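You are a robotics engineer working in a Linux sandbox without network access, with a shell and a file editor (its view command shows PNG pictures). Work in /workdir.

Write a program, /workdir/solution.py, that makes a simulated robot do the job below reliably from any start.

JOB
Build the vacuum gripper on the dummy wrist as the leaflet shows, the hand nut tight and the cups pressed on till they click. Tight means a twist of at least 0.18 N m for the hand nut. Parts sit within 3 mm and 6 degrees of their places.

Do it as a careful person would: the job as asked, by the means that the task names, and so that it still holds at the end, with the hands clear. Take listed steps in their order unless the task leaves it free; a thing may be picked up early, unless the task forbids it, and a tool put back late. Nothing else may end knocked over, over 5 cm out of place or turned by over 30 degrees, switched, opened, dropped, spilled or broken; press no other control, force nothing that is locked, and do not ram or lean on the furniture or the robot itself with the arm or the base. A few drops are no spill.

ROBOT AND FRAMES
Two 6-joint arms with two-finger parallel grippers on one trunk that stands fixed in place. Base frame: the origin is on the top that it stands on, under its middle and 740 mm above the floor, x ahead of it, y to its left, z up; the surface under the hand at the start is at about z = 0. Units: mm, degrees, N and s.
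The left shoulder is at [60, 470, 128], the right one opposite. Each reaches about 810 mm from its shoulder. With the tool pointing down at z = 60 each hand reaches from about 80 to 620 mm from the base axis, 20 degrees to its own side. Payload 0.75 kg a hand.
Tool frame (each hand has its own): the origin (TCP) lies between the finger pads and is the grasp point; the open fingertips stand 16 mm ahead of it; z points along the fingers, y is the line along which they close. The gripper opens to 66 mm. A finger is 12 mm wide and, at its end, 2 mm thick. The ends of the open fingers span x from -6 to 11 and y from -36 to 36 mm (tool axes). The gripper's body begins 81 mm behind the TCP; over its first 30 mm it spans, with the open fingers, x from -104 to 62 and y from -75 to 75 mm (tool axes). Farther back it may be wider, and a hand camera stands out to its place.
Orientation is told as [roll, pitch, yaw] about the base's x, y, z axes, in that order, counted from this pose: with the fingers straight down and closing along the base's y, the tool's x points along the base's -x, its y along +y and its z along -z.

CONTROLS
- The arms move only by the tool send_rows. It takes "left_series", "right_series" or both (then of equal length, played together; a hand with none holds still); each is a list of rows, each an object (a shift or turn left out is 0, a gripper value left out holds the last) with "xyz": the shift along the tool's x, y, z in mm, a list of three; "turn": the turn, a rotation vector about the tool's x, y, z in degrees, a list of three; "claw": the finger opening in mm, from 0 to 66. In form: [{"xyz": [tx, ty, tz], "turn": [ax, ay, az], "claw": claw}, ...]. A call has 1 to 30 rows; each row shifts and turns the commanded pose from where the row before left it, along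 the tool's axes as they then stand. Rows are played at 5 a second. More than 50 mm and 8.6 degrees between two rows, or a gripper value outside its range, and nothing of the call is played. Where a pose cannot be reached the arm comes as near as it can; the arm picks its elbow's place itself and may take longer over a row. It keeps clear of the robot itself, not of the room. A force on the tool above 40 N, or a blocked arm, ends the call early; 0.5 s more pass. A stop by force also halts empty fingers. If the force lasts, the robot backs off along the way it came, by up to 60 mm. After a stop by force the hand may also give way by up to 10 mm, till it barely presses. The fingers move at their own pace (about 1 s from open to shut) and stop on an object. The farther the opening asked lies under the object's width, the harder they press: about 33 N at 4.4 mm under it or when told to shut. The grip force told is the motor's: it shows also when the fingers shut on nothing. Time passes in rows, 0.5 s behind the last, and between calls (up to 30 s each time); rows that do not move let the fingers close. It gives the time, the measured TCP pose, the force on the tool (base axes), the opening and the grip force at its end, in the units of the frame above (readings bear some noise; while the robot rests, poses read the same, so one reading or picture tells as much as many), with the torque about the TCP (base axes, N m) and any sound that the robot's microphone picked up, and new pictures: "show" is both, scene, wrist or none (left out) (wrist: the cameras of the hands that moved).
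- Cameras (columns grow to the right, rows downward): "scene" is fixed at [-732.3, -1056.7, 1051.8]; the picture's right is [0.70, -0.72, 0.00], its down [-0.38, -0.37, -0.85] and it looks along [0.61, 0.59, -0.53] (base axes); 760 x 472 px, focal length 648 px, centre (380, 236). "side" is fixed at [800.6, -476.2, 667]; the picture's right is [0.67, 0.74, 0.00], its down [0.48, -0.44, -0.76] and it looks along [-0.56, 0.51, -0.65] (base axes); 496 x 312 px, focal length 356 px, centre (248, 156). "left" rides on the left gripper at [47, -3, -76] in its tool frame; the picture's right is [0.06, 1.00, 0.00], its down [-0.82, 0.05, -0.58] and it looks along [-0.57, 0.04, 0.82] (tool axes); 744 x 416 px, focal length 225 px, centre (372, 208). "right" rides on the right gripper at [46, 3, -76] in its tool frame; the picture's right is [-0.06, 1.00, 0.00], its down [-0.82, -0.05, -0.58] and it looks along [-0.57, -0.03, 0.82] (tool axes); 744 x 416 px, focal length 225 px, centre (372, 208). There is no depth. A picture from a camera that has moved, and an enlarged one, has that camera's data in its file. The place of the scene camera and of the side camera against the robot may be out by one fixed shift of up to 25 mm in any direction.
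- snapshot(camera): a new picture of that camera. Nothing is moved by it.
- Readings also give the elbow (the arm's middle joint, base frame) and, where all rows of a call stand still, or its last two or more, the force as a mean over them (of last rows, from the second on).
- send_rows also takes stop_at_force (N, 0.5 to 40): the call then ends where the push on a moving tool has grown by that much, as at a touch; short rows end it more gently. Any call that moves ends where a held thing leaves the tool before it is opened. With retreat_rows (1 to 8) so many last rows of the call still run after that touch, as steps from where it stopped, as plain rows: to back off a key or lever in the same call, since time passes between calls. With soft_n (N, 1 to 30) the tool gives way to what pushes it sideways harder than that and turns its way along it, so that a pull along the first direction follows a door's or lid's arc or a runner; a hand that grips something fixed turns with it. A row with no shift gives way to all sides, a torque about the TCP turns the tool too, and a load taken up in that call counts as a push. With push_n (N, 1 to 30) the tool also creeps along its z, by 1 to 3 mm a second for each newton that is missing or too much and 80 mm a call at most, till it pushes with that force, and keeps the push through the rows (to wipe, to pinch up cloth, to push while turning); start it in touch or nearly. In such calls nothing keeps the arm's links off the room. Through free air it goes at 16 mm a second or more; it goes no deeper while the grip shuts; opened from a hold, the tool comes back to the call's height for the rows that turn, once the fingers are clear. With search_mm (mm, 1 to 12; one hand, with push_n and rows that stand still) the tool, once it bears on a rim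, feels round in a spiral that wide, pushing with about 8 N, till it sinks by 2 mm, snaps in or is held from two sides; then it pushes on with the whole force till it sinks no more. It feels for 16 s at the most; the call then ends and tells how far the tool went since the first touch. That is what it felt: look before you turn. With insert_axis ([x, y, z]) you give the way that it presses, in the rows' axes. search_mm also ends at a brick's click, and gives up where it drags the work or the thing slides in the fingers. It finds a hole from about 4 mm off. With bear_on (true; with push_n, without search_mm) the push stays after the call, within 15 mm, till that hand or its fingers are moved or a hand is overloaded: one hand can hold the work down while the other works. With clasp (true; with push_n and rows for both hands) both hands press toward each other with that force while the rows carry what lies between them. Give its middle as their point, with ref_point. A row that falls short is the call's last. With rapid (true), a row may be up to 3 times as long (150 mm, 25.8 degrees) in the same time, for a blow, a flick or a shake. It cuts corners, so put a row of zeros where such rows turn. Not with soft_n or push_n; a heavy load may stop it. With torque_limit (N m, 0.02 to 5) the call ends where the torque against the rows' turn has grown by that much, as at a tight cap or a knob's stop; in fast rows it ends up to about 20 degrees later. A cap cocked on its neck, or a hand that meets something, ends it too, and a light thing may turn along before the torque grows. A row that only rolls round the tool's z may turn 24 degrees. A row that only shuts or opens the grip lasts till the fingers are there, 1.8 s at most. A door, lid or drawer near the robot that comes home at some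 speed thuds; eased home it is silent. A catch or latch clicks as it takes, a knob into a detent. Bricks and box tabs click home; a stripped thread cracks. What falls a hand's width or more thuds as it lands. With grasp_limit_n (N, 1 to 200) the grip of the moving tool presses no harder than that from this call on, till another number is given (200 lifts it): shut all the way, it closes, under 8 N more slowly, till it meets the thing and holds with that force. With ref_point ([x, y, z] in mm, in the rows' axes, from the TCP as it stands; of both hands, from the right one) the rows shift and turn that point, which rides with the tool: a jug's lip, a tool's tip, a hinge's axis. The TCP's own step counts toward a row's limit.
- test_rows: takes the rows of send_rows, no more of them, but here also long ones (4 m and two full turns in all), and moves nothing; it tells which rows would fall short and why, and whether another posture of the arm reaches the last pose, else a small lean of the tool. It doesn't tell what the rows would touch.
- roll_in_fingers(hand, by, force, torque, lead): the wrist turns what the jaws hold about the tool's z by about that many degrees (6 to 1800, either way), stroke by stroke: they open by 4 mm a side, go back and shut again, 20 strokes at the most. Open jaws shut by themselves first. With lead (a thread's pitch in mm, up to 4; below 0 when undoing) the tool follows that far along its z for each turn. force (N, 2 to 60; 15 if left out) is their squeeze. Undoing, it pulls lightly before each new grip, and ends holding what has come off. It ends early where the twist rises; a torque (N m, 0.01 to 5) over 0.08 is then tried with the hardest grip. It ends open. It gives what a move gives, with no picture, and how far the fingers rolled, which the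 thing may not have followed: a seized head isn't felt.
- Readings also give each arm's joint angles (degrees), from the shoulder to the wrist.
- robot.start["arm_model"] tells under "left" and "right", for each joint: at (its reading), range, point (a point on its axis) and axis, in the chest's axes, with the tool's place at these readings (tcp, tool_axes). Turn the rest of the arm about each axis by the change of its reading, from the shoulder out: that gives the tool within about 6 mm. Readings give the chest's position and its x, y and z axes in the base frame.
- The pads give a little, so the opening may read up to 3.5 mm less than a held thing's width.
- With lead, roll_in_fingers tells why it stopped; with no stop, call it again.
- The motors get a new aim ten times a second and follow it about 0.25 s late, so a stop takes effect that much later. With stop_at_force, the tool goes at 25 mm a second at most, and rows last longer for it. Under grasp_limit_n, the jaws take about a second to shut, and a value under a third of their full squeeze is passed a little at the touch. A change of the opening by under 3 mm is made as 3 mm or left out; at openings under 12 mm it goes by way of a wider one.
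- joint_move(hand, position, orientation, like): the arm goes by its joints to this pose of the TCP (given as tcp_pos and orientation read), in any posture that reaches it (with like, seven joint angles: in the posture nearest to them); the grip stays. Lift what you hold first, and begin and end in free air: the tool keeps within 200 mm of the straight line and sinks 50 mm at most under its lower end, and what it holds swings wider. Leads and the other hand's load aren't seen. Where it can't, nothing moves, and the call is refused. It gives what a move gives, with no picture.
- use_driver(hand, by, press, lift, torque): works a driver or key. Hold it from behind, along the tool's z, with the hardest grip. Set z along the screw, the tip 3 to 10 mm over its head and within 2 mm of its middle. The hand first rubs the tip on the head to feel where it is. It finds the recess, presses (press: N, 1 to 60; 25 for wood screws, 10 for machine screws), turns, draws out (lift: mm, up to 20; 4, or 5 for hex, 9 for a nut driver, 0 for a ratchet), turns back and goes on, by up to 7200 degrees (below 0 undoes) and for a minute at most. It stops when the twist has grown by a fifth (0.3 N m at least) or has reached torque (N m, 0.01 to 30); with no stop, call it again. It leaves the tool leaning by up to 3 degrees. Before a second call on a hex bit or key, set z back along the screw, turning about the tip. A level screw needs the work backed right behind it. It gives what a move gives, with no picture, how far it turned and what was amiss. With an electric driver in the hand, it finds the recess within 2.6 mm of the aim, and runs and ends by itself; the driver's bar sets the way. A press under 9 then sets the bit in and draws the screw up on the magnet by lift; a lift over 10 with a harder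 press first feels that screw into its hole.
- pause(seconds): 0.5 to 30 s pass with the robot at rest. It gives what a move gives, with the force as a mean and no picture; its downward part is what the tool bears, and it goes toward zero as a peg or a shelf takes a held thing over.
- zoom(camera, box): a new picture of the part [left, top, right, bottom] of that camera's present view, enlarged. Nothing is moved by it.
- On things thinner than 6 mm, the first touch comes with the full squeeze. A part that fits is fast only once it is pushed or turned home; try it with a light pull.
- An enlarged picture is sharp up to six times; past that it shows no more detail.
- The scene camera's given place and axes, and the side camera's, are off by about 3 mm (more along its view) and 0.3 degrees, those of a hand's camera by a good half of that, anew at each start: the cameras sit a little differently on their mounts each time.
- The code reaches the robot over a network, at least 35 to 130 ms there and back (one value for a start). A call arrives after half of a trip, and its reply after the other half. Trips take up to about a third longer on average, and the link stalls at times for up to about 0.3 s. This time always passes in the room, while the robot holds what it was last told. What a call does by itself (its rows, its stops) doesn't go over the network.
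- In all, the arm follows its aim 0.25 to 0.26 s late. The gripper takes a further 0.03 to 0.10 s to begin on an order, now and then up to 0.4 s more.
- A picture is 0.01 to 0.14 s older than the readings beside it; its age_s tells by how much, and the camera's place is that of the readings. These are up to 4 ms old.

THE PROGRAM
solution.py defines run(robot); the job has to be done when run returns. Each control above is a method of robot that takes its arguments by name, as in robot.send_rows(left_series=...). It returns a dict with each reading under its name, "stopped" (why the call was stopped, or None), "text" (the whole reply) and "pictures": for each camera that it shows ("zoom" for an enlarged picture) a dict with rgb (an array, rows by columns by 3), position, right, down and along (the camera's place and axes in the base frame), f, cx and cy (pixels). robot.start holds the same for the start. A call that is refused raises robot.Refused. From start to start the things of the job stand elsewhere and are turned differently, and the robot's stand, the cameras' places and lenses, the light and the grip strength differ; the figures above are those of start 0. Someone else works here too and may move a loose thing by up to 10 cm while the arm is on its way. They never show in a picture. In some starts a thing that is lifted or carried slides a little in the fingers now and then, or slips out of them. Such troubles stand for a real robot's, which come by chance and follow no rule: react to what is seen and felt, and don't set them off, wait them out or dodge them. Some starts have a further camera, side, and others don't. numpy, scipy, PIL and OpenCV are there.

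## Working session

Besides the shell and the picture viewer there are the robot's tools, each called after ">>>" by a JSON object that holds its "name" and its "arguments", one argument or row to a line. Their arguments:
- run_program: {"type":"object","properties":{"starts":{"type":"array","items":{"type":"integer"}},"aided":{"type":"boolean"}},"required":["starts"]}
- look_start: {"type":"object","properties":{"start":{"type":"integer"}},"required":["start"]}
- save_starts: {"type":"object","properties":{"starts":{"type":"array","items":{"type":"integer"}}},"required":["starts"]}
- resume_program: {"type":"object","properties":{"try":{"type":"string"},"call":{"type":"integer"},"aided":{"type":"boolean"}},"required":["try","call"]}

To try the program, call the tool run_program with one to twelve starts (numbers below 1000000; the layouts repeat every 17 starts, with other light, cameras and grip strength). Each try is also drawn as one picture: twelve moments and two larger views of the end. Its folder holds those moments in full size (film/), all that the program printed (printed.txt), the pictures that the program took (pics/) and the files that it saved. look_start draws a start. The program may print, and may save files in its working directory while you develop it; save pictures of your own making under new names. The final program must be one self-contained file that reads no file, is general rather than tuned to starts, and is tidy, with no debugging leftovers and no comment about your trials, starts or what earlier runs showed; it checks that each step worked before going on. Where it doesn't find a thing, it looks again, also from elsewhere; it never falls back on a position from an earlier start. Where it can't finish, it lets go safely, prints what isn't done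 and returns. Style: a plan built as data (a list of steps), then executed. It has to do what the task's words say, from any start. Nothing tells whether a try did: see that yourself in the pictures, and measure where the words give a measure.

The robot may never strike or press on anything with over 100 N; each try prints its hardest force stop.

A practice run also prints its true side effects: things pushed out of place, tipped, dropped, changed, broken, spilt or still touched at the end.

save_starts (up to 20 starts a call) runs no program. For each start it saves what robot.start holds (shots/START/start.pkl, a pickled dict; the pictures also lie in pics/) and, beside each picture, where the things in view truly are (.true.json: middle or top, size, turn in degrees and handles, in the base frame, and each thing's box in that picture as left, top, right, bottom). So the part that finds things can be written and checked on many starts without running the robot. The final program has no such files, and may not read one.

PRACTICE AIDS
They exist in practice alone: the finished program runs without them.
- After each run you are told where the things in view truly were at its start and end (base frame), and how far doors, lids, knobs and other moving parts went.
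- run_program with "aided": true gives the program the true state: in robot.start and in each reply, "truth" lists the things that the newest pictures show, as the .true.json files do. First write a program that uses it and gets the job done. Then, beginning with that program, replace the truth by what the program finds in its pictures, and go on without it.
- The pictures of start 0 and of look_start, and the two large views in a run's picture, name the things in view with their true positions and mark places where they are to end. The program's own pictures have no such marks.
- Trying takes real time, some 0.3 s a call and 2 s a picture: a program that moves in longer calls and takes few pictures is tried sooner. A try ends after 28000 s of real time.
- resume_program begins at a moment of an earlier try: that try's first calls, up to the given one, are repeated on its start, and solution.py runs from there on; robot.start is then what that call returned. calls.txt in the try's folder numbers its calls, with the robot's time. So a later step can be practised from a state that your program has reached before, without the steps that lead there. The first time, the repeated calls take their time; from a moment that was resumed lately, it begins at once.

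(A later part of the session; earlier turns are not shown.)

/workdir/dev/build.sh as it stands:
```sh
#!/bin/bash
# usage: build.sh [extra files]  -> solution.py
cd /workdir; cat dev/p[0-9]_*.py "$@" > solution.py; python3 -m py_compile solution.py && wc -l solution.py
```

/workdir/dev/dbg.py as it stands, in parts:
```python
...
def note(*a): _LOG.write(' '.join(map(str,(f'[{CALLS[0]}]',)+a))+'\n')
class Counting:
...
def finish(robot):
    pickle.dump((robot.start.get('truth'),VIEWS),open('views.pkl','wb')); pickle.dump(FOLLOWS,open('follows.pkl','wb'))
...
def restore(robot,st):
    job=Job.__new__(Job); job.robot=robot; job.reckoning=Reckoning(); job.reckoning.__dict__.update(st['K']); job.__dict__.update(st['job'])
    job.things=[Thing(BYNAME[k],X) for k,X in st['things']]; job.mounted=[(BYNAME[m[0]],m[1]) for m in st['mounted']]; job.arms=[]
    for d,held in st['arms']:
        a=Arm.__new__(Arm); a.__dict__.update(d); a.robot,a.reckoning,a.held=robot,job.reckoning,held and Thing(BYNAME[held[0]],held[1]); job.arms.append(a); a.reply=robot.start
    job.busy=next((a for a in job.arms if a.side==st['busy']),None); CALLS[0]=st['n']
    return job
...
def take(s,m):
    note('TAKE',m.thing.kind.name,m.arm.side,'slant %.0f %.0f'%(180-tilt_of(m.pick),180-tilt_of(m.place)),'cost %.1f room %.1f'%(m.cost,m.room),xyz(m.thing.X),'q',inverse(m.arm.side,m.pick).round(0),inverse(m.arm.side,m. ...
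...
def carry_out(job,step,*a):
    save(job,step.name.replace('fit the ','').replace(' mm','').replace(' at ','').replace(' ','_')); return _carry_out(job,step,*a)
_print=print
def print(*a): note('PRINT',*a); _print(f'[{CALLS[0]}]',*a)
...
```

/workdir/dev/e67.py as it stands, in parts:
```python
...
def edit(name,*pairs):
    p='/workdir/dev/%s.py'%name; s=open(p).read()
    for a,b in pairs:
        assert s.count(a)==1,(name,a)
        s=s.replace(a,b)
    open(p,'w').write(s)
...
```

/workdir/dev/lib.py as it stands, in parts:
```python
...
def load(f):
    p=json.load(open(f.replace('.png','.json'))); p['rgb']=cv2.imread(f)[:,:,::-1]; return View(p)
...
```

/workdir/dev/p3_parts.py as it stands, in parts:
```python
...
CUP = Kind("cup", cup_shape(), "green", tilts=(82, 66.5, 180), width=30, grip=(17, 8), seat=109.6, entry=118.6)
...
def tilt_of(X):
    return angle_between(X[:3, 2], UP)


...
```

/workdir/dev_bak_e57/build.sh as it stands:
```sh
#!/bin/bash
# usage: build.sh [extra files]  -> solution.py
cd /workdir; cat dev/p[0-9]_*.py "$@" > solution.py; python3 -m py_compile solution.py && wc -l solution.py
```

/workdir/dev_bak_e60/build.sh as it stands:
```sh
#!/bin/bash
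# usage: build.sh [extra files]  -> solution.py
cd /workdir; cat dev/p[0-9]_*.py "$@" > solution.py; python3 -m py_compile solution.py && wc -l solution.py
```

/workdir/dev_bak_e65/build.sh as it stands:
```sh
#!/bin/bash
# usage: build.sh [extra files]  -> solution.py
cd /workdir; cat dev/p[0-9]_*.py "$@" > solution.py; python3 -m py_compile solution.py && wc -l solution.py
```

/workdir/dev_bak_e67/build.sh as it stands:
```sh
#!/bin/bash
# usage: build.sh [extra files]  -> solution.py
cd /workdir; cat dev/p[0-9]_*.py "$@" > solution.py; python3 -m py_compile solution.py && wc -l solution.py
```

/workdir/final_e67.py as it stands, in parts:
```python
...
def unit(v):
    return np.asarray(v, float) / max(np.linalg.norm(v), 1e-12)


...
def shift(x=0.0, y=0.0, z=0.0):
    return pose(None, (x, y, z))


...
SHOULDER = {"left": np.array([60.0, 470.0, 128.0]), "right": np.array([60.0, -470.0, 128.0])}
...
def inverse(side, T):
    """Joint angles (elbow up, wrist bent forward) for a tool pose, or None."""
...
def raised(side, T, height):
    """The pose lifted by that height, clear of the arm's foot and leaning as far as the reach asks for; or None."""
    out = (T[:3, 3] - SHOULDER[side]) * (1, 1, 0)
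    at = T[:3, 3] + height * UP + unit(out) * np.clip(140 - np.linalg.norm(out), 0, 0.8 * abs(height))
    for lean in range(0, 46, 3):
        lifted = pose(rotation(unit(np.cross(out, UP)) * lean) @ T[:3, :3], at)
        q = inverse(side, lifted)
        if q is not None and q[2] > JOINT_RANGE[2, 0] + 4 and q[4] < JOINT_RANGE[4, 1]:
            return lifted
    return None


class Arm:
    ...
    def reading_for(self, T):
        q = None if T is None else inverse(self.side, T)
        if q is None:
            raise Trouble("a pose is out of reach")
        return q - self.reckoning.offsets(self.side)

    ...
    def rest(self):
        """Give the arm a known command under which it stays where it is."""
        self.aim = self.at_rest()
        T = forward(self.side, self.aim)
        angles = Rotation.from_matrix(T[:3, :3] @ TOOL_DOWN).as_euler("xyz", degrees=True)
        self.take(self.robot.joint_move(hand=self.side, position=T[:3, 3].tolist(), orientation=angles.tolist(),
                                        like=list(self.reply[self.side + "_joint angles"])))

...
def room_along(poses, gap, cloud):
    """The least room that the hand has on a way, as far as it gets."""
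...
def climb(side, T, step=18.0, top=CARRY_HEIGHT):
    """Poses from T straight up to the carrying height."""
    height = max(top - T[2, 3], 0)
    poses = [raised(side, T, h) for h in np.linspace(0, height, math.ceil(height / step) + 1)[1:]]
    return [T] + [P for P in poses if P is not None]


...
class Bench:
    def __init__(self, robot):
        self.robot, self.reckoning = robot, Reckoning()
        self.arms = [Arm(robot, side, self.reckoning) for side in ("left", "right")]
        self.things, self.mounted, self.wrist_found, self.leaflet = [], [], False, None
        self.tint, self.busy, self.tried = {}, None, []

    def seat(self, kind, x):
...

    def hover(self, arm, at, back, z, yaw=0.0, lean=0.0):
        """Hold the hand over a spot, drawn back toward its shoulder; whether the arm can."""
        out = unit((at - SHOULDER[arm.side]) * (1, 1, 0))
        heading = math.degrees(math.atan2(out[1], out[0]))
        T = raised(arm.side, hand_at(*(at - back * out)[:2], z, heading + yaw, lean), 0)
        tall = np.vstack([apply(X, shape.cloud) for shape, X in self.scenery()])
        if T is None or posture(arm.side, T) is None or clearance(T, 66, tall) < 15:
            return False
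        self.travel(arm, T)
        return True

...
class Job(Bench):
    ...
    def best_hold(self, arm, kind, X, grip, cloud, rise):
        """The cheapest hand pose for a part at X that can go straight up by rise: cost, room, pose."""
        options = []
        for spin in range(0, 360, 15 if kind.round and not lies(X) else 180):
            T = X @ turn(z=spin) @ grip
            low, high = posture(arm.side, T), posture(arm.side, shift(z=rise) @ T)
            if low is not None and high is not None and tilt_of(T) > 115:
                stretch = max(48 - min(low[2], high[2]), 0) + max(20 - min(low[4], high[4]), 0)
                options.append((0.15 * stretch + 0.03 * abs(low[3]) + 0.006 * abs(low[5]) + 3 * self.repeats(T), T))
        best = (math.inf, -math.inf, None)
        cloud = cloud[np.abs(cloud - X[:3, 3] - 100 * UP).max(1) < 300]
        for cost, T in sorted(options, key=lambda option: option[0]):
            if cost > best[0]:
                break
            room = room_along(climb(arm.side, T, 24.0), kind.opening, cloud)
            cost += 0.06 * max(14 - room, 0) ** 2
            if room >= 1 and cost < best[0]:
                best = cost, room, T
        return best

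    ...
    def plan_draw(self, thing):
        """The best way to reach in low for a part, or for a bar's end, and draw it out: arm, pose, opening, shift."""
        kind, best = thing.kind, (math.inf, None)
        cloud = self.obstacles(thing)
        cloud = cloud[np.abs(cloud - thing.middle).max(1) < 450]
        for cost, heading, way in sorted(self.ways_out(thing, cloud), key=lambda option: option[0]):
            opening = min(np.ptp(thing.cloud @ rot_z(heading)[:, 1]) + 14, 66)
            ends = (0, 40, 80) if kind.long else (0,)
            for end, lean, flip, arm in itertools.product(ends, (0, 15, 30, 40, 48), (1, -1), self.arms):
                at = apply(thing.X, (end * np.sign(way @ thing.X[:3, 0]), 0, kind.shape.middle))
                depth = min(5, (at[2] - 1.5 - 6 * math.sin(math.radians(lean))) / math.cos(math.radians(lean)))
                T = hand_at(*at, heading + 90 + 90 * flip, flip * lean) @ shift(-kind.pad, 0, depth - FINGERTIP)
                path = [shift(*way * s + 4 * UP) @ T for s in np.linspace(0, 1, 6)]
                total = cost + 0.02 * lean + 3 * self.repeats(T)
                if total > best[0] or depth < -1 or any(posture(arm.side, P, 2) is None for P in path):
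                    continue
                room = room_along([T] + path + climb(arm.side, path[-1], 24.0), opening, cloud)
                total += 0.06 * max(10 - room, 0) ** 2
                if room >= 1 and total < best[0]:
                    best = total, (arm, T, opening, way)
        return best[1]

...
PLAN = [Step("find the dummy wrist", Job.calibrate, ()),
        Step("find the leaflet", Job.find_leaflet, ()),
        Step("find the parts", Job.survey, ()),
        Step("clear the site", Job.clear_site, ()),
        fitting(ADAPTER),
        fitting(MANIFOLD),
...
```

View /workdir/runs/073_start336/film.png

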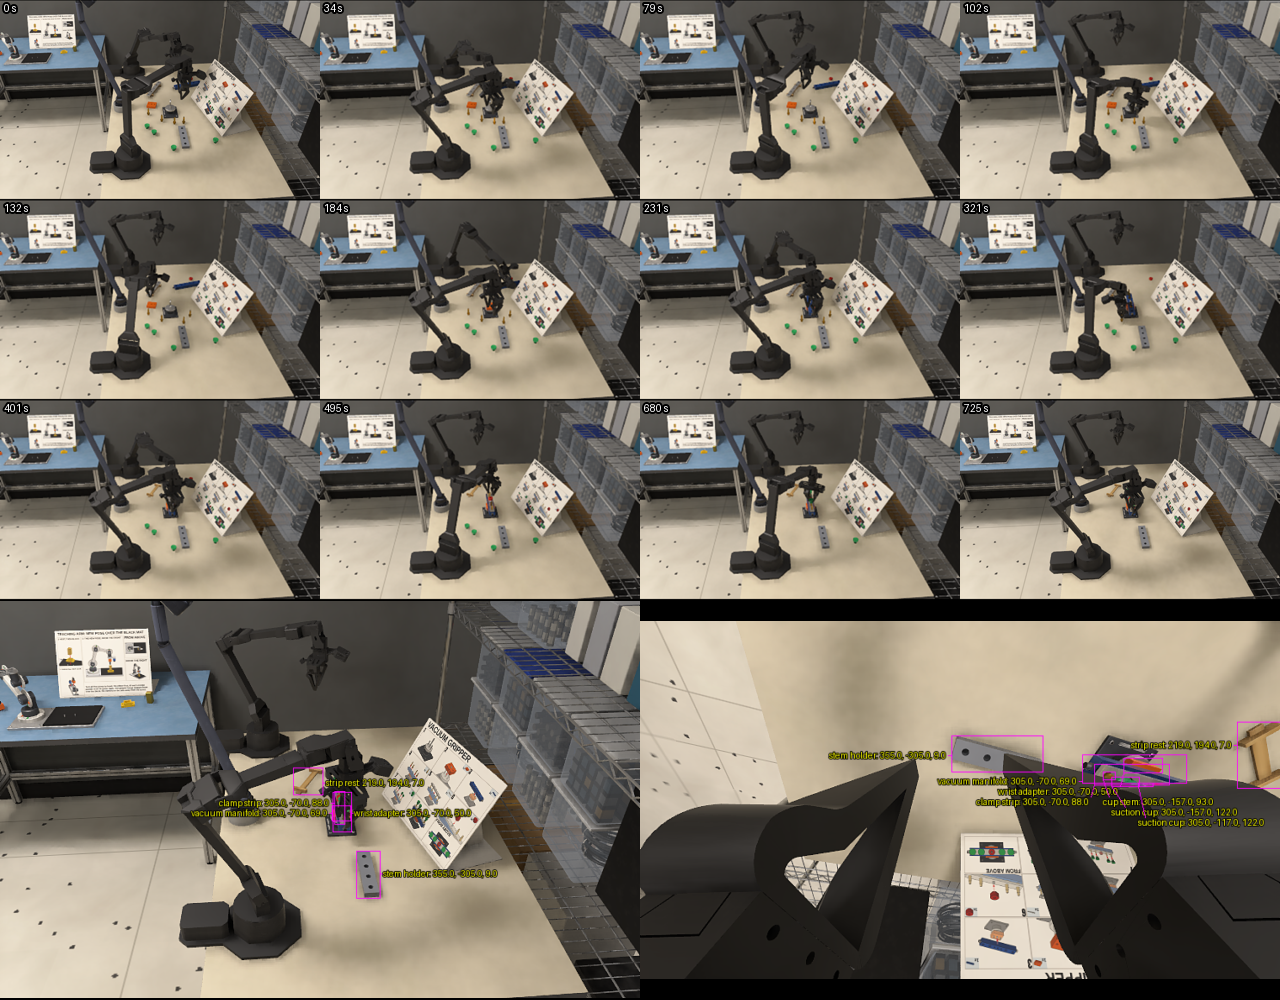

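View /workdir/runs/073_start334/film.png

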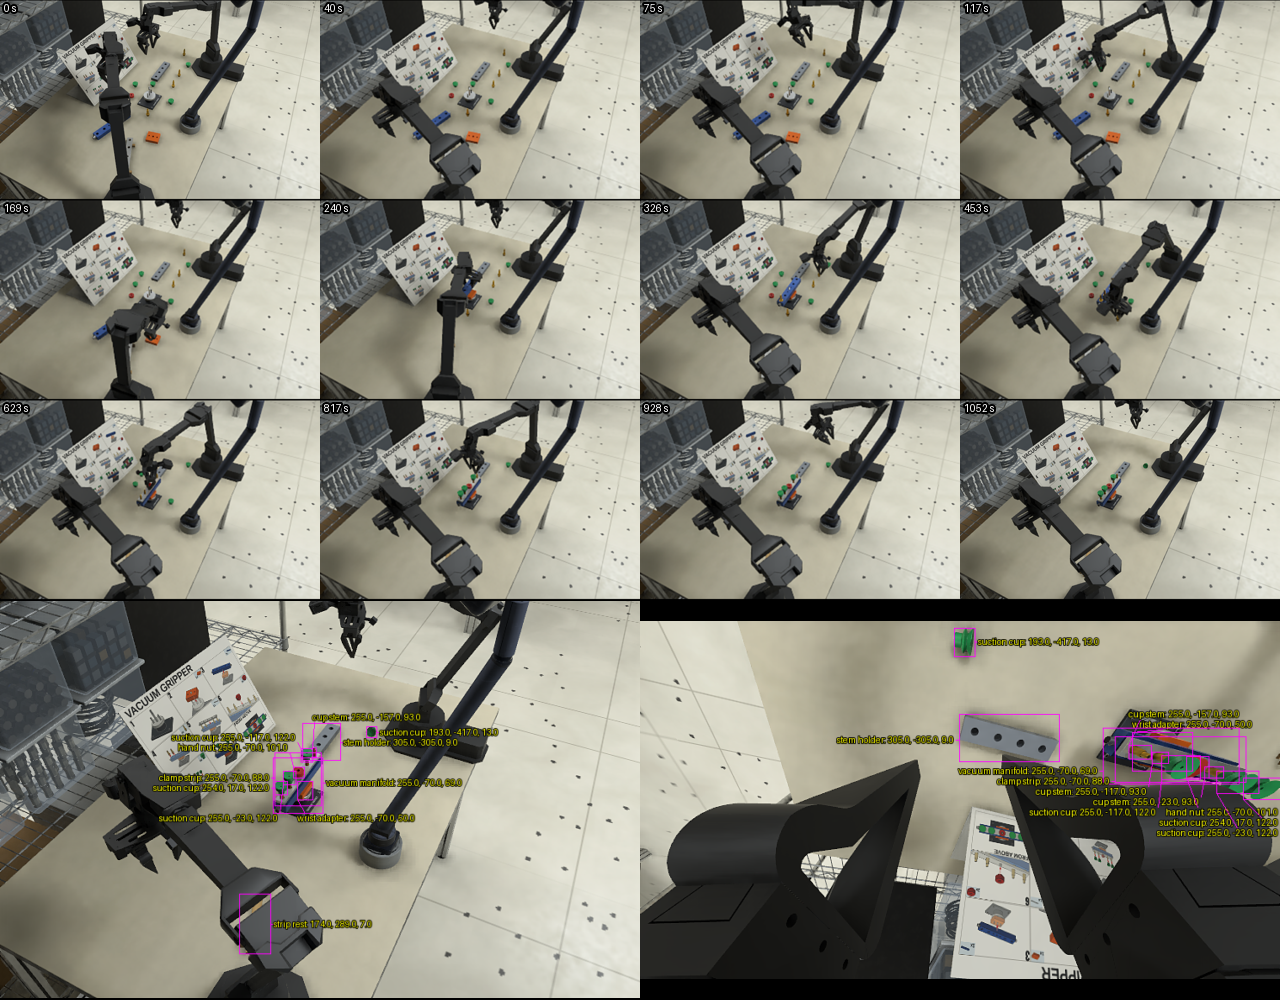

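```bash
cd /workdir; cat > dev/e68.py <<'EOF'
def edit(name,*pairs):
    p='/workdir/dev/%s.py'%name; s=open(p).read()
    for a,b in pairs:
        assert s.count(a)==1,(name,a)
        s=s.replace(a,b)
    open(p,'w').write(s)
edit('p4_arm',('np.clip(140 - np.linalg.norm(out)','np.clip(155 - np.linalg.norm(out)'))
edit('p6_job',('''        self.tint, self.busy, self.tried = {}, None, []
''','''        self.tint, self.busy, self.tried, self.admitted = {}, None, [], {}
'''),
('''    def hover(self, arm, at, back''','''    def admits(self, arm, way, gap):
        """Whether the robot lets the hand take this way, listed from its low end; it is asked near the arm's foot."""
        out = (way[0][:3, 3] - SHOULDER[arm.side]) * (1, 1, 0)
        if np.linalg.norm(out) > 190:
            return True
        key = way[0].round(2).tobytes()
        if key not in self.admitted:
            poses = climb(arm.side, arm.T, 36.0)[1:] + [shift(*-3 * unit(out)) @ T for T in way[::-1]]
            rows = [dict(row, claw=float(gap)) for row in arm.rows([arm.reading_for(T) for T in poses], 12.0)]
            self.admitted[key] = "fall short" not in self.robot.test_rows(**{arm.side + "_series": rows[:30]})["text"]
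        return self.admitted[key]

    def hover(self, arm, at, back'''))
edit('p7_job',('''            room = room_along(climb(arm.side, T, 24.0), kind.opening, cloud)
            cost += 0.06 * max(14 - room, 0) ** 2
            if room >= 1 and cost < best[0]:
''','''            up = climb(arm.side, T, 24.0)
            room = room_along(up, kind.opening, cloud)
            cost += 0.06 * max(14 - room, 0) ** 2
            if room >= 1 and cost < best[0] and self.admits(arm, [T, shift(z=12) @ T] + up[1:], kind.opening):
'''),
('''                room = room_along([T] + path + climb(arm.side, path[-1], 24.0), opening, cloud)
                total += 0.06 * max(10 - room, 0) ** 2
                if room >= 1 and total < best[0]:
''','''                path = [T] + path + climb(arm.side, path[-1], 24.0)[1:]
                room = room_along(path, opening, cloud)
                total += 0.06 * max(10 - room, 0) ** 2
                if room >= 1 and total < best[0] and self.admits(arm, path, opening):
'''))
EOF
python3 dev/e68.py
cat > dev/t_334.py <<'EOF'


_admits=Bench.admits
def admits(s,arm,way,gap):
    n=len(s.admitted); r=_admits(s,arm,way,gap)
    if len(s.admitted)>n: note('ADMIT',r,way[0][:3,3].round(),'slant %.0f'%(180-tilt_of(way[0])),inverse(arm.side,way[0]).round())
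    return r
Bench.admits=admits
def run(robot):
    robot=Counting(robot); job=restore(robot,pickle.load(open('/workdir/runs/074_start334/state_cup-87.pkl','rb')))
    job.admitted={}; job.tried=[]
    try:
        for a in job.arms: a.take(robot.start); a.rest()
        job.busy=job.arms[1]; job.things=[t for t in job.things if t.kind is not CUP]
        for step in PLAN[-2:]:
            if not carry_out(job,step): break
    except Exception as e: note(traceback.format_exc()); print('EXC',repr(e))
    finish(robot)
    _print(''.join(l[:150]+'\n' for l in open('log.txt').read().split('\n') if 'DRAW' in l or 'TAKE' in l or 'ADMIT True' in l))
    _print(len(job.admitted),'asked')
EOF
ls runs/074_start334/; grep -n "SOCKETS =" dev/p3_parts.py; grep -n "TAKE\|STATE\|PRINT" runs/074_start334/log.txt | cut -c1-170 | tail -20; dev/build.sh dev/dbg.py dev/t_334.py; awk 'length>120' dev/p[0-9]_*.py
```

```text
calls.txt
film
film.png
follows.pkl
log.txt
pics
printed.txt
solution.py
state_adapter.pkl
state_clamp_strip.pkl
state_clear_the_hands.pkl
state_clear_the_site.pkl
state_cup+47.pkl
state_cup+87.pkl
state_cup-47.pkl
state_cup-87.pkl
state_find_the_dummy_wrist.pkl
state_find_the_leaflet.pkl
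state_find_the_parts.pkl
state_hand_nut.pkl
state_manifold.pkl
state_stem+47.pkl
state_stem+87.pkl
state_stem-47.pkl
state_stem-87.pkl
state_tighten_the_hand_nut.pkl
views.pkl
5:SOCKETS = (87.0, 47.0, -47.0, -87.0)
223:[341] STATE clamp_strip
224:[341] TAKE clamp strip left slant 10 10 cost 7.0 room 12.0 (172.9 289.2 14.1 | 114.6 tilt 1.4) q [-55. -19. 152.  -5.  38.  14.] [-68.  40.  53.  -4.  77.  22.]
240:[401] STATE hand_nut
241:[401] TAKE hand nut right slant 1 0 cost 2.6 room 12.7 (359.4 -45.3 0.2 | 0.1 tilt 1.0) q [55. 39. 70. -1. 70. 25.] [  64.   21.   83.    0.   76. -155.]
254:[428] STATE tighten_the_hand_nut
284:[475] STATE cup+87
285:[475] TAKE cup right slant 0 0 cost 0.6 room 22.2 (382.7 -129.2 -1.1 | -0.0 tilt 0.3) q [47. 30. 86. -0. 63.  2.] [68. 38. 50.  0. 91. -7.]
305:[506] STATE cup+47
306:[506] TAKE cup right slant 0 0 cost 0.2 room 13.7 (399.0 -218.2 0.0 | 0.1 tilt 0.0) q [37. 22. 99.  0. 58.  6.] [ 66.  29.  66.   0.  85. -24.]
326:[532] STATE cup-47
327:[532] TAKE cup right slant 1 0 cost 0.7 room 21.0 (149.3 -97.4 -2.0 | -0.0 tilt 0.7) q [  77.   16.  110.    1.   54. -104.] [61. 12. 92.  0. 76.  1.]
348:[561] STATE cup-87
349:[561] TAKE cup right slant 36 36 cost 4.0 room 9.5 (189.5 -422.3 -0.5 | 0.0 tilt 0.2) q [  4.   2. 141.  11.  71.  12.] [ 26.   9. 132.  16.  73.  17.]
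376:[564] PRINT fit the cup at -87 mm: the arm fell short of a pose
377:[565] TAKE cup right slant 44 44 cost 6.4 room 9.2 (189.5 -422.3 -0.5 | 0.0 tilt 0.2) q [ 41.   7. 139. -14.  76. 169.] [ 57.  15. 127. -13.  81. 168.]
409:[569] PRINT fit the cup at -87 mm: the arm fell short of a pose
410:[570] TAKE cup right slant 28 28 cost 6.7 room 4.7 (189.5 -422.3 -0.5 | 0.0 tilt 0.2) q [ 18.  -3. 143.   1.  67.   2.] [ 44.   6. 132.  -1.  70.  -1.]
428:[590] TAKE cup right slant 0 0 cost 0.2 room 13.7 (198.5 -339.7 -0.0 | 0.0 tilt 0.0) q [ 43. -15. 150.   0.  46.  -2.] [ 58.   6. 101.   0.  73. -32.]
447:[617] STATE clear_the_hands
448:[619] PRINT The vacuum gripper is built.
2133 solution.py
```

>>> {"name": "resume_program", "arguments": {
  "try": "073_start334",
  "call": 556
}}

```text
start 334: the program ran to its end; ended at 1109 s after 129 calls; force stops 0; side effects: none; picture: runs/076_start334/film.png
truly, at the start (base frame, mm): wrist adapter middle [126.0, 141.0, 8.0], turned 12.0 degrees; vacuum manifold middle [335.0, 162.0, 11.0], turned -108.0 degrees; cup stem middle [187.0, -220.0, 26.0], turned -34.0 degrees; cup stem middle [195.0, -319.0, 26.0], turned 16.0 degrees; cup stem middle [214.0, 28.0, 26.0], turned -12.0 degrees; cup stem middle [247.0, -517.0, 26.0], turned -80.0 degrees; clamp strip middle [174.0, 288.0, 18.0], turned -66.0 degrees; hand nut middle [354.0, -50.0, 9.0], turned -28.0 degrees; suction cup middle [146.0, -99.0, 12.0], turned 100.0 degrees; suction cup middle [378.0, -134.0, 12.0], turned -60.0 degrees; suction cup middle [292.0, -178.0, 12.0], turned 60.0 degrees; suction cup middle [182.0, -424.0, 12.0], turned -75.0 degrees; stem holder middle [305.0, -305.0, 9.0], turned -90.0 degrees; leaflet middle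 [576.0, -119.0, 133.0], turned -93.0 degrees; strip rest middle [174.0, 288.0, 7.0], turned -66.0 degrees
truly, at the end (base frame, mm): wrist adapter middle [255.0, -70.0, 50.0], turned -89.0 degrees; vacuum manifold middle [255.0, -70.0, 69.0], turned 90.0 degrees; cup stem middle [255.0, -117.0, 93.0], turned -45.0 degrees; cup stem middle [255.0, -23.0, 93.0], turned 46.0 degrees; cup stem middle [255.0, -157.0, 93.0], turned -78.0 degrees; cup stem middle [254.0, 17.0, 93.0], turned -15.0 degrees; clamp strip middle [255.0, -70.0, 88.0], turned -90.0 degrees; hand nut middle [255.0, -70.0, 101.0], turned 132.0 degrees; suction cup middle [255.0, -117.0, 122.0], turned -18.0 degrees; suction cup middle [254.0, 17.0, 122.0], turned -43.0 degrees; suction cup middle [255.0, -23.0, 122.0], turned 121.0 degrees; suction cup middle [255.0, -157.0, 122.0], turned 85.0 degrees; stem holder middle [305.0, -305.0, 9.0], turned -90.0 degrees; strip rest middle [174.0, 289.0, 7.0], turned -66.0 degrees
 [ 220. -388.   19.] slant 38 [ 59.   1. 146. -32.  64. 152.]
[612] ADMIT True [ 221. -389.   19.] slant 28 [ 53.  -6. 148. -28.  57. 142.]
[613] ADMIT True [ 220. -387.   18.] slant 43 [ 62.   5. 144. -34.  67. 155.]
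[614] ADMIT True [ 160. -318.   25.] slant 33 [ 65.   6. 134.  -8.  73. 170.]
[615] ADMIT True [ 165. -316.   22.] slant 33 [ 48.   7. 132.   7.  73.   9.]
[616] ADMIT True [ 161. -314.   22.] slant 33 [ 66.   7. 133.  -8.  73. -10.]
[617] ADMIT True [ 160. -319.   25.] slant 28 [ 65.   2. 136.  -8.  69. 169.]
[618] ADMIT True [ 161. -320.   25.] slant 28 [  44.    1.  138.   12.   68. -163.]
[619] ADMIT True [ 165. -317.   22.] slant 28 [ 49.   3. 135.   7.  69.  10.]
[620] ADMIT True [ 163. -316.   23.] slant 23 [ 54.   0. 137.   2.  66.   3.]
[621] ADMIT True [ 162. -315.   23.] slant 23 [ 59.   0. 137.  -3.  65.  -5.]
[622] ADMIT True [ 164. -317.   23.] slant 23 [ 50.  -0. 138.   6.  65.  11.]
[623] ADMIT True [ 162. -318.   24.] slant 0 [ 56. -18. 151.   0.  46.   6.]
[624] ADMIT True [ 162. -319.   24.] slant 0 [ 56. -18. 151.   0.  46.  21.]
[625] ADMIT True [ 160. -318.   24.] slant 0 [ 57. -18. 151.   0.  46. -24.]
[626] ADMIT True [ 162. -319.   24.] slant 0 [ 56. -18. 151.   0.  46.  36.]
[627] ADMIT True [ 182. -360.   25.] slant 33 [  28.    2.  139.   13.   70. -165.]
[628] ADMIT True [ 180. -358.   25.] slant 33 [ 58.   2. 139. -13.  70. 165.]
[629] ADMIT True [ 182. -360.   25.] slant 33 [  22.    0.  141.   18.   68. -160.]
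[630] ADMIT True [ 185. -356.   22.] slant 33 [ 40.   5. 135.   2.  72.   3.]
[631] ADMIT True [ 184. -355.   22.] slant 33 [ 46.   5. 135.  -3.  72.  -3.]
[632] ADMIT True [ 179. -354.   22.] slant 33 [ 64.   1. 141. -18.  68. -20.]
[633] ADMIT True [ 181. -359.   25.] slant 28 [ 51.  -0. 140.  -7.  68. 170.]
[634] ADMIT True [ 181. -360.   25.] slant 28 [  29.   -2.  141.   12.   67. -164.]
[635] ADMIT True [ 180. -359.   25.] slant 28 [ 56.  -2. 141. -12.  67. 163.]
[637] ADMIT True [ 180. -359.   25.] slant 28 [ 62.  -4. 144. -17.  65. 157.]
[638] ADMIT True [ 185. -357.   22.] slant 28 [ 40.   1. 138.   2.  69.   3.]
[639] ADMIT True [ 184. -357.   23.] slant 23 [ 40.  -3. 141.   2.  65.   4.]
[641] TAKE cup right slant 43 23 cost 12.5 room 1.9 (226.5 -405.1 4.4 | 110.3 tilt 66.1) q [ 62.   5. 144. -34.  67. 155.] [ 46.   6. 129.   5.  67.  
[662] TAKE cup right slant 0 0 cost 0.2 room 15.5 (204.7 -292.1 -0.1 | 110.3 tilt 0.0) q [ 51.  -8. 142.   0.  46.   1.] [ 58.   6. 101.   0.  73. -32

39 asked
```

```bash
cd /workdir; grep -n "TAKE\|PRINT\|DRAW\|ADMIT False\|SHORT" runs/076_start334/log.txt | cut -c1-190
```

```text
15:[584] ADMIT False [ 200. -407.   20.] slant 46 [ 59.   6. 144. -28.  71. 162.]
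17:[585] ADMIT False [ 200. -407.   20.] slant 51 [ 61.  10. 143. -28.  74. 164.]
19:[586] ADMIT False [ 204. -412.   22.] slant 15 [ 29. -12. 149.  -6.  57. -17.]
22:[587] DRAW cup (202.2 -427.6 10.9 | 95.1 tilt 82.6) ('right', array([ 205., -410.,   20.]), 'slant 30', array([ 33.,   1., 141.,  -9.,  68., -11.]), 47, array([19., 23.,  0.]))
40:[611] ADMIT False [ 219. -385.   17.] slant 28 [ 54.  -5. 148. -28.  57. -37.]
90:[636] ADMIT False [ 181. -360.   25.] slant 28 [  24.   -4.  144.   17.   65. -157.]
98:[640] ADMIT False [ 182. -360.   24.] slant 0 [ 42. -22. 155.   0.  47.  37.]
100:[641] ADMIT False [ 180. -358.   24.] slant 0 [ 43. -22. 155.   0.  47. -37.]
101:[641] TAKE cup right slant 43 23 cost 12.5 room 1.9 (226.5 -405.1 4.4 | 110.3 tilt 66.1) q [ 62.   5. 144. -34.  67. 155.] [ 46.   6. 129.   5.  67.   8.]
118:[662] TAKE cup right slant 0 0 cost 0.2 room 15.5 (204.7 -292.1 -0.1 | 110.3 tilt 0.0) q [ 51.  -8. 142.   0.  46.   1.] [ 58.   6. 101.   0.  73. -32.]
```

>>> {"name": "resume_program", "arguments": {
  "try": "073_start334",
  "call": 515
}}

```text
start 334: the program ran to its end; ended at 913 s after 101 calls; force stops 0; side effects: none; picture: runs/077_start334/film.png
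truly, at the start (base frame, mm): wrist adapter middle [126.0, 141.0, 8.0], turned 12.0 degrees; vacuum manifold middle [335.0, 162.0, 11.0], turned -108.0 degrees; cup stem middle [187.0, -220.0, 26.0], turned -34.0 degrees; cup stem middle [195.0, -319.0, 26.0], turned 16.0 degrees; cup stem middle [214.0, 28.0, 26.0], turned -12.0 degrees; cup stem middle [247.0, -517.0, 26.0], turned -80.0 degrees; clamp strip middle [174.0, 288.0, 18.0], turned -66.0 degrees; hand nut middle [354.0, -50.0, 9.0], turned -28.0 degrees; suction cup middle [146.0, -99.0, 12.0], turned 100.0 degrees; suction cup middle [378.0, -134.0, 12.0], turned -60.0 degrees; suction cup middle [292.0, -178.0, 12.0], turned 60.0 degrees; suction cup middle [182.0, -424.0, 12.0], turned -75.0 degrees; stem holder middle [305.0, -305.0, 9.0], turned -90.0 degrees; leaflet middle [576.0, -119.0, 133.0], turned -93.0 degrees; strip rest middle [174.0, 288.0, 7.0], turned -66.0 degrees
truly, at the end (base frame, mm): wrist adapter middle [255.0, -70.0, 50.0], turned -89.0 degrees; vacuum manifold middle [255.0, -70.0, 69.0], turned 90.0 degrees; cup stem middle [255.0, -117.0, 93.0], turned -45.0 degrees; cup stem middle [255.0, -23.0, 93.0], turned 46.0 degrees; cup stem middle [255.0, -157.0, 93.0], turned -78.0 degrees; cup stem middle [254.0, 17.0, 93.0], turned -15.0 degrees; clamp strip middle [255.0, -70.0, 88.0], turned -90.0 degrees; hand nut middle [255.0, -70.0, 101.0], turned 132.0 degrees; suction cup middle [255.0, -117.0, 122.0], turned -18.0 degrees; suction cup middle [254.0, 17.0, 122.0], turned -43.0 degrees; suction cup middle [255.0, -23.0, 122.0], turned 121.0 degrees; suction cup middle [255.0, -157.0, 122.0], turned -59.0 degrees; stem holder middle [305.0, -305.0, 9.0], turned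 -90.0 degrees; strip rest middle [174.0, 289.0, 7.0], turned -66.0 degrees
[585] ADMIT True [ 195. -421.   23.] slant 28 [ 18.  -2. 143.   1.  68.   2.]
[590] ADMIT True [ 196. -420.   22.] slant 36 [ 18.   4. 139.   2.  73.   2.]
[591] ADMIT True [ 196. -422.   22.] slant 36 [ 11.   4. 140.   6.  72.   7.]
[598] ADMIT True [ 164. -316.   22.] slant 28 [ 52.   4. 135.   4.  69.   5.]
[599] ADMIT True [ 161. -314.   22.] slant 28 [ 63.   4. 135.  -6.  69.  -9.]
[600] ADMIT True [ 165. -317.   22.] slant 28 [ 47.   3. 136.   8.  68.  12.]
[601] ADMIT True [ 162. -314.   22.] slant 36 [ 64.  10. 131.  -7.  75.  -7.]
[602] ADMIT True [ 160. -314.   22.] slant 36 [ 70.   8. 133. -12.  74. -13.]
[603] ADMIT True [ 161. -318.   24.] slant 0 [ 56. -18. 151.   0.  46.  -4.]
[604] ADMIT True [ 161. -318.   24.] slant 0 [ 57. -18. 151.   0.  46. -18.]
[605] ADMIT True [ 162. -319.   24.] slant 0 [ 56. -18. 151.   0.  46.  26.]
[606] ADMIT True [ 160. -318.   24.] slant 0 [ 57. -18. 151.   0.  46. -33.]
[607] ADMIT True [ 184. -336.   22.] slant 28 [ 46.   4. 135.   1.  69.   1.]
[608] ADMIT True [ 185. -335.   22.] slant 36 [ 46.  10. 131.   1.  76.   1.]
[609] ADMIT True [ 180. -334.   22.] slant 36 [ 65.   7. 135. -15.  72. -16.]
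[610] ADMIT True [ 182. -338.   24.] slant 0 [ 47. -18. 152.   0.  46.   2.]
[611] ADMIT True [ 181. -338.   24.] slant 0 [ 48. -18. 152.   0.  46. -27.]
[612] ADMIT True [ 182. -339.   24.] slant 0 [ 47. -18. 152.   0.  46.  32.]
[612] TAKE cup right slant 36 36 cost 4.6 room 8.2 (189.4 -422.2 0.2 | 0.0 tilt 0.3) q [ 11.   4. 140.   6.  72.   7.] [ 26.   9. 132.  16.  73.  17.]
[631] ADMIT True [ 196. -339.   24.] slant 0 [ 44. -16. 150.   0.  46.  -1.]
[632] ADMIT True [ 196. -340.   24.] slant 0 [ 44. -16. 150.   0.  46.  28.]
[633] ADMIT True [ 194. -339.   24.] slant 0 [ 44. -16. 150.   0.  46. -31.]
[633] TAKE cup right slant 0 0 cost 0.4 room 14.4 (193.9 -341.1 -0.2 | 0.3 tilt 0.0) q [ 44. -16. 150.   0.  46. -31.] [ 58.   6. 101.   0.  73. -32.]

32 asked
```

```bash
cd /workdir; dev/build.sh; awk 'length>120' solution.py; cp solution.py final_e68.py; mkdir -p dev_bak_e68; cp dev/p[0-9]_*.py dev_bak_e68/; md5sum solution.py
```

```text
1975 solution.py
d5ba6f32f68dc4af9197e2eab179171b  solution.py
```

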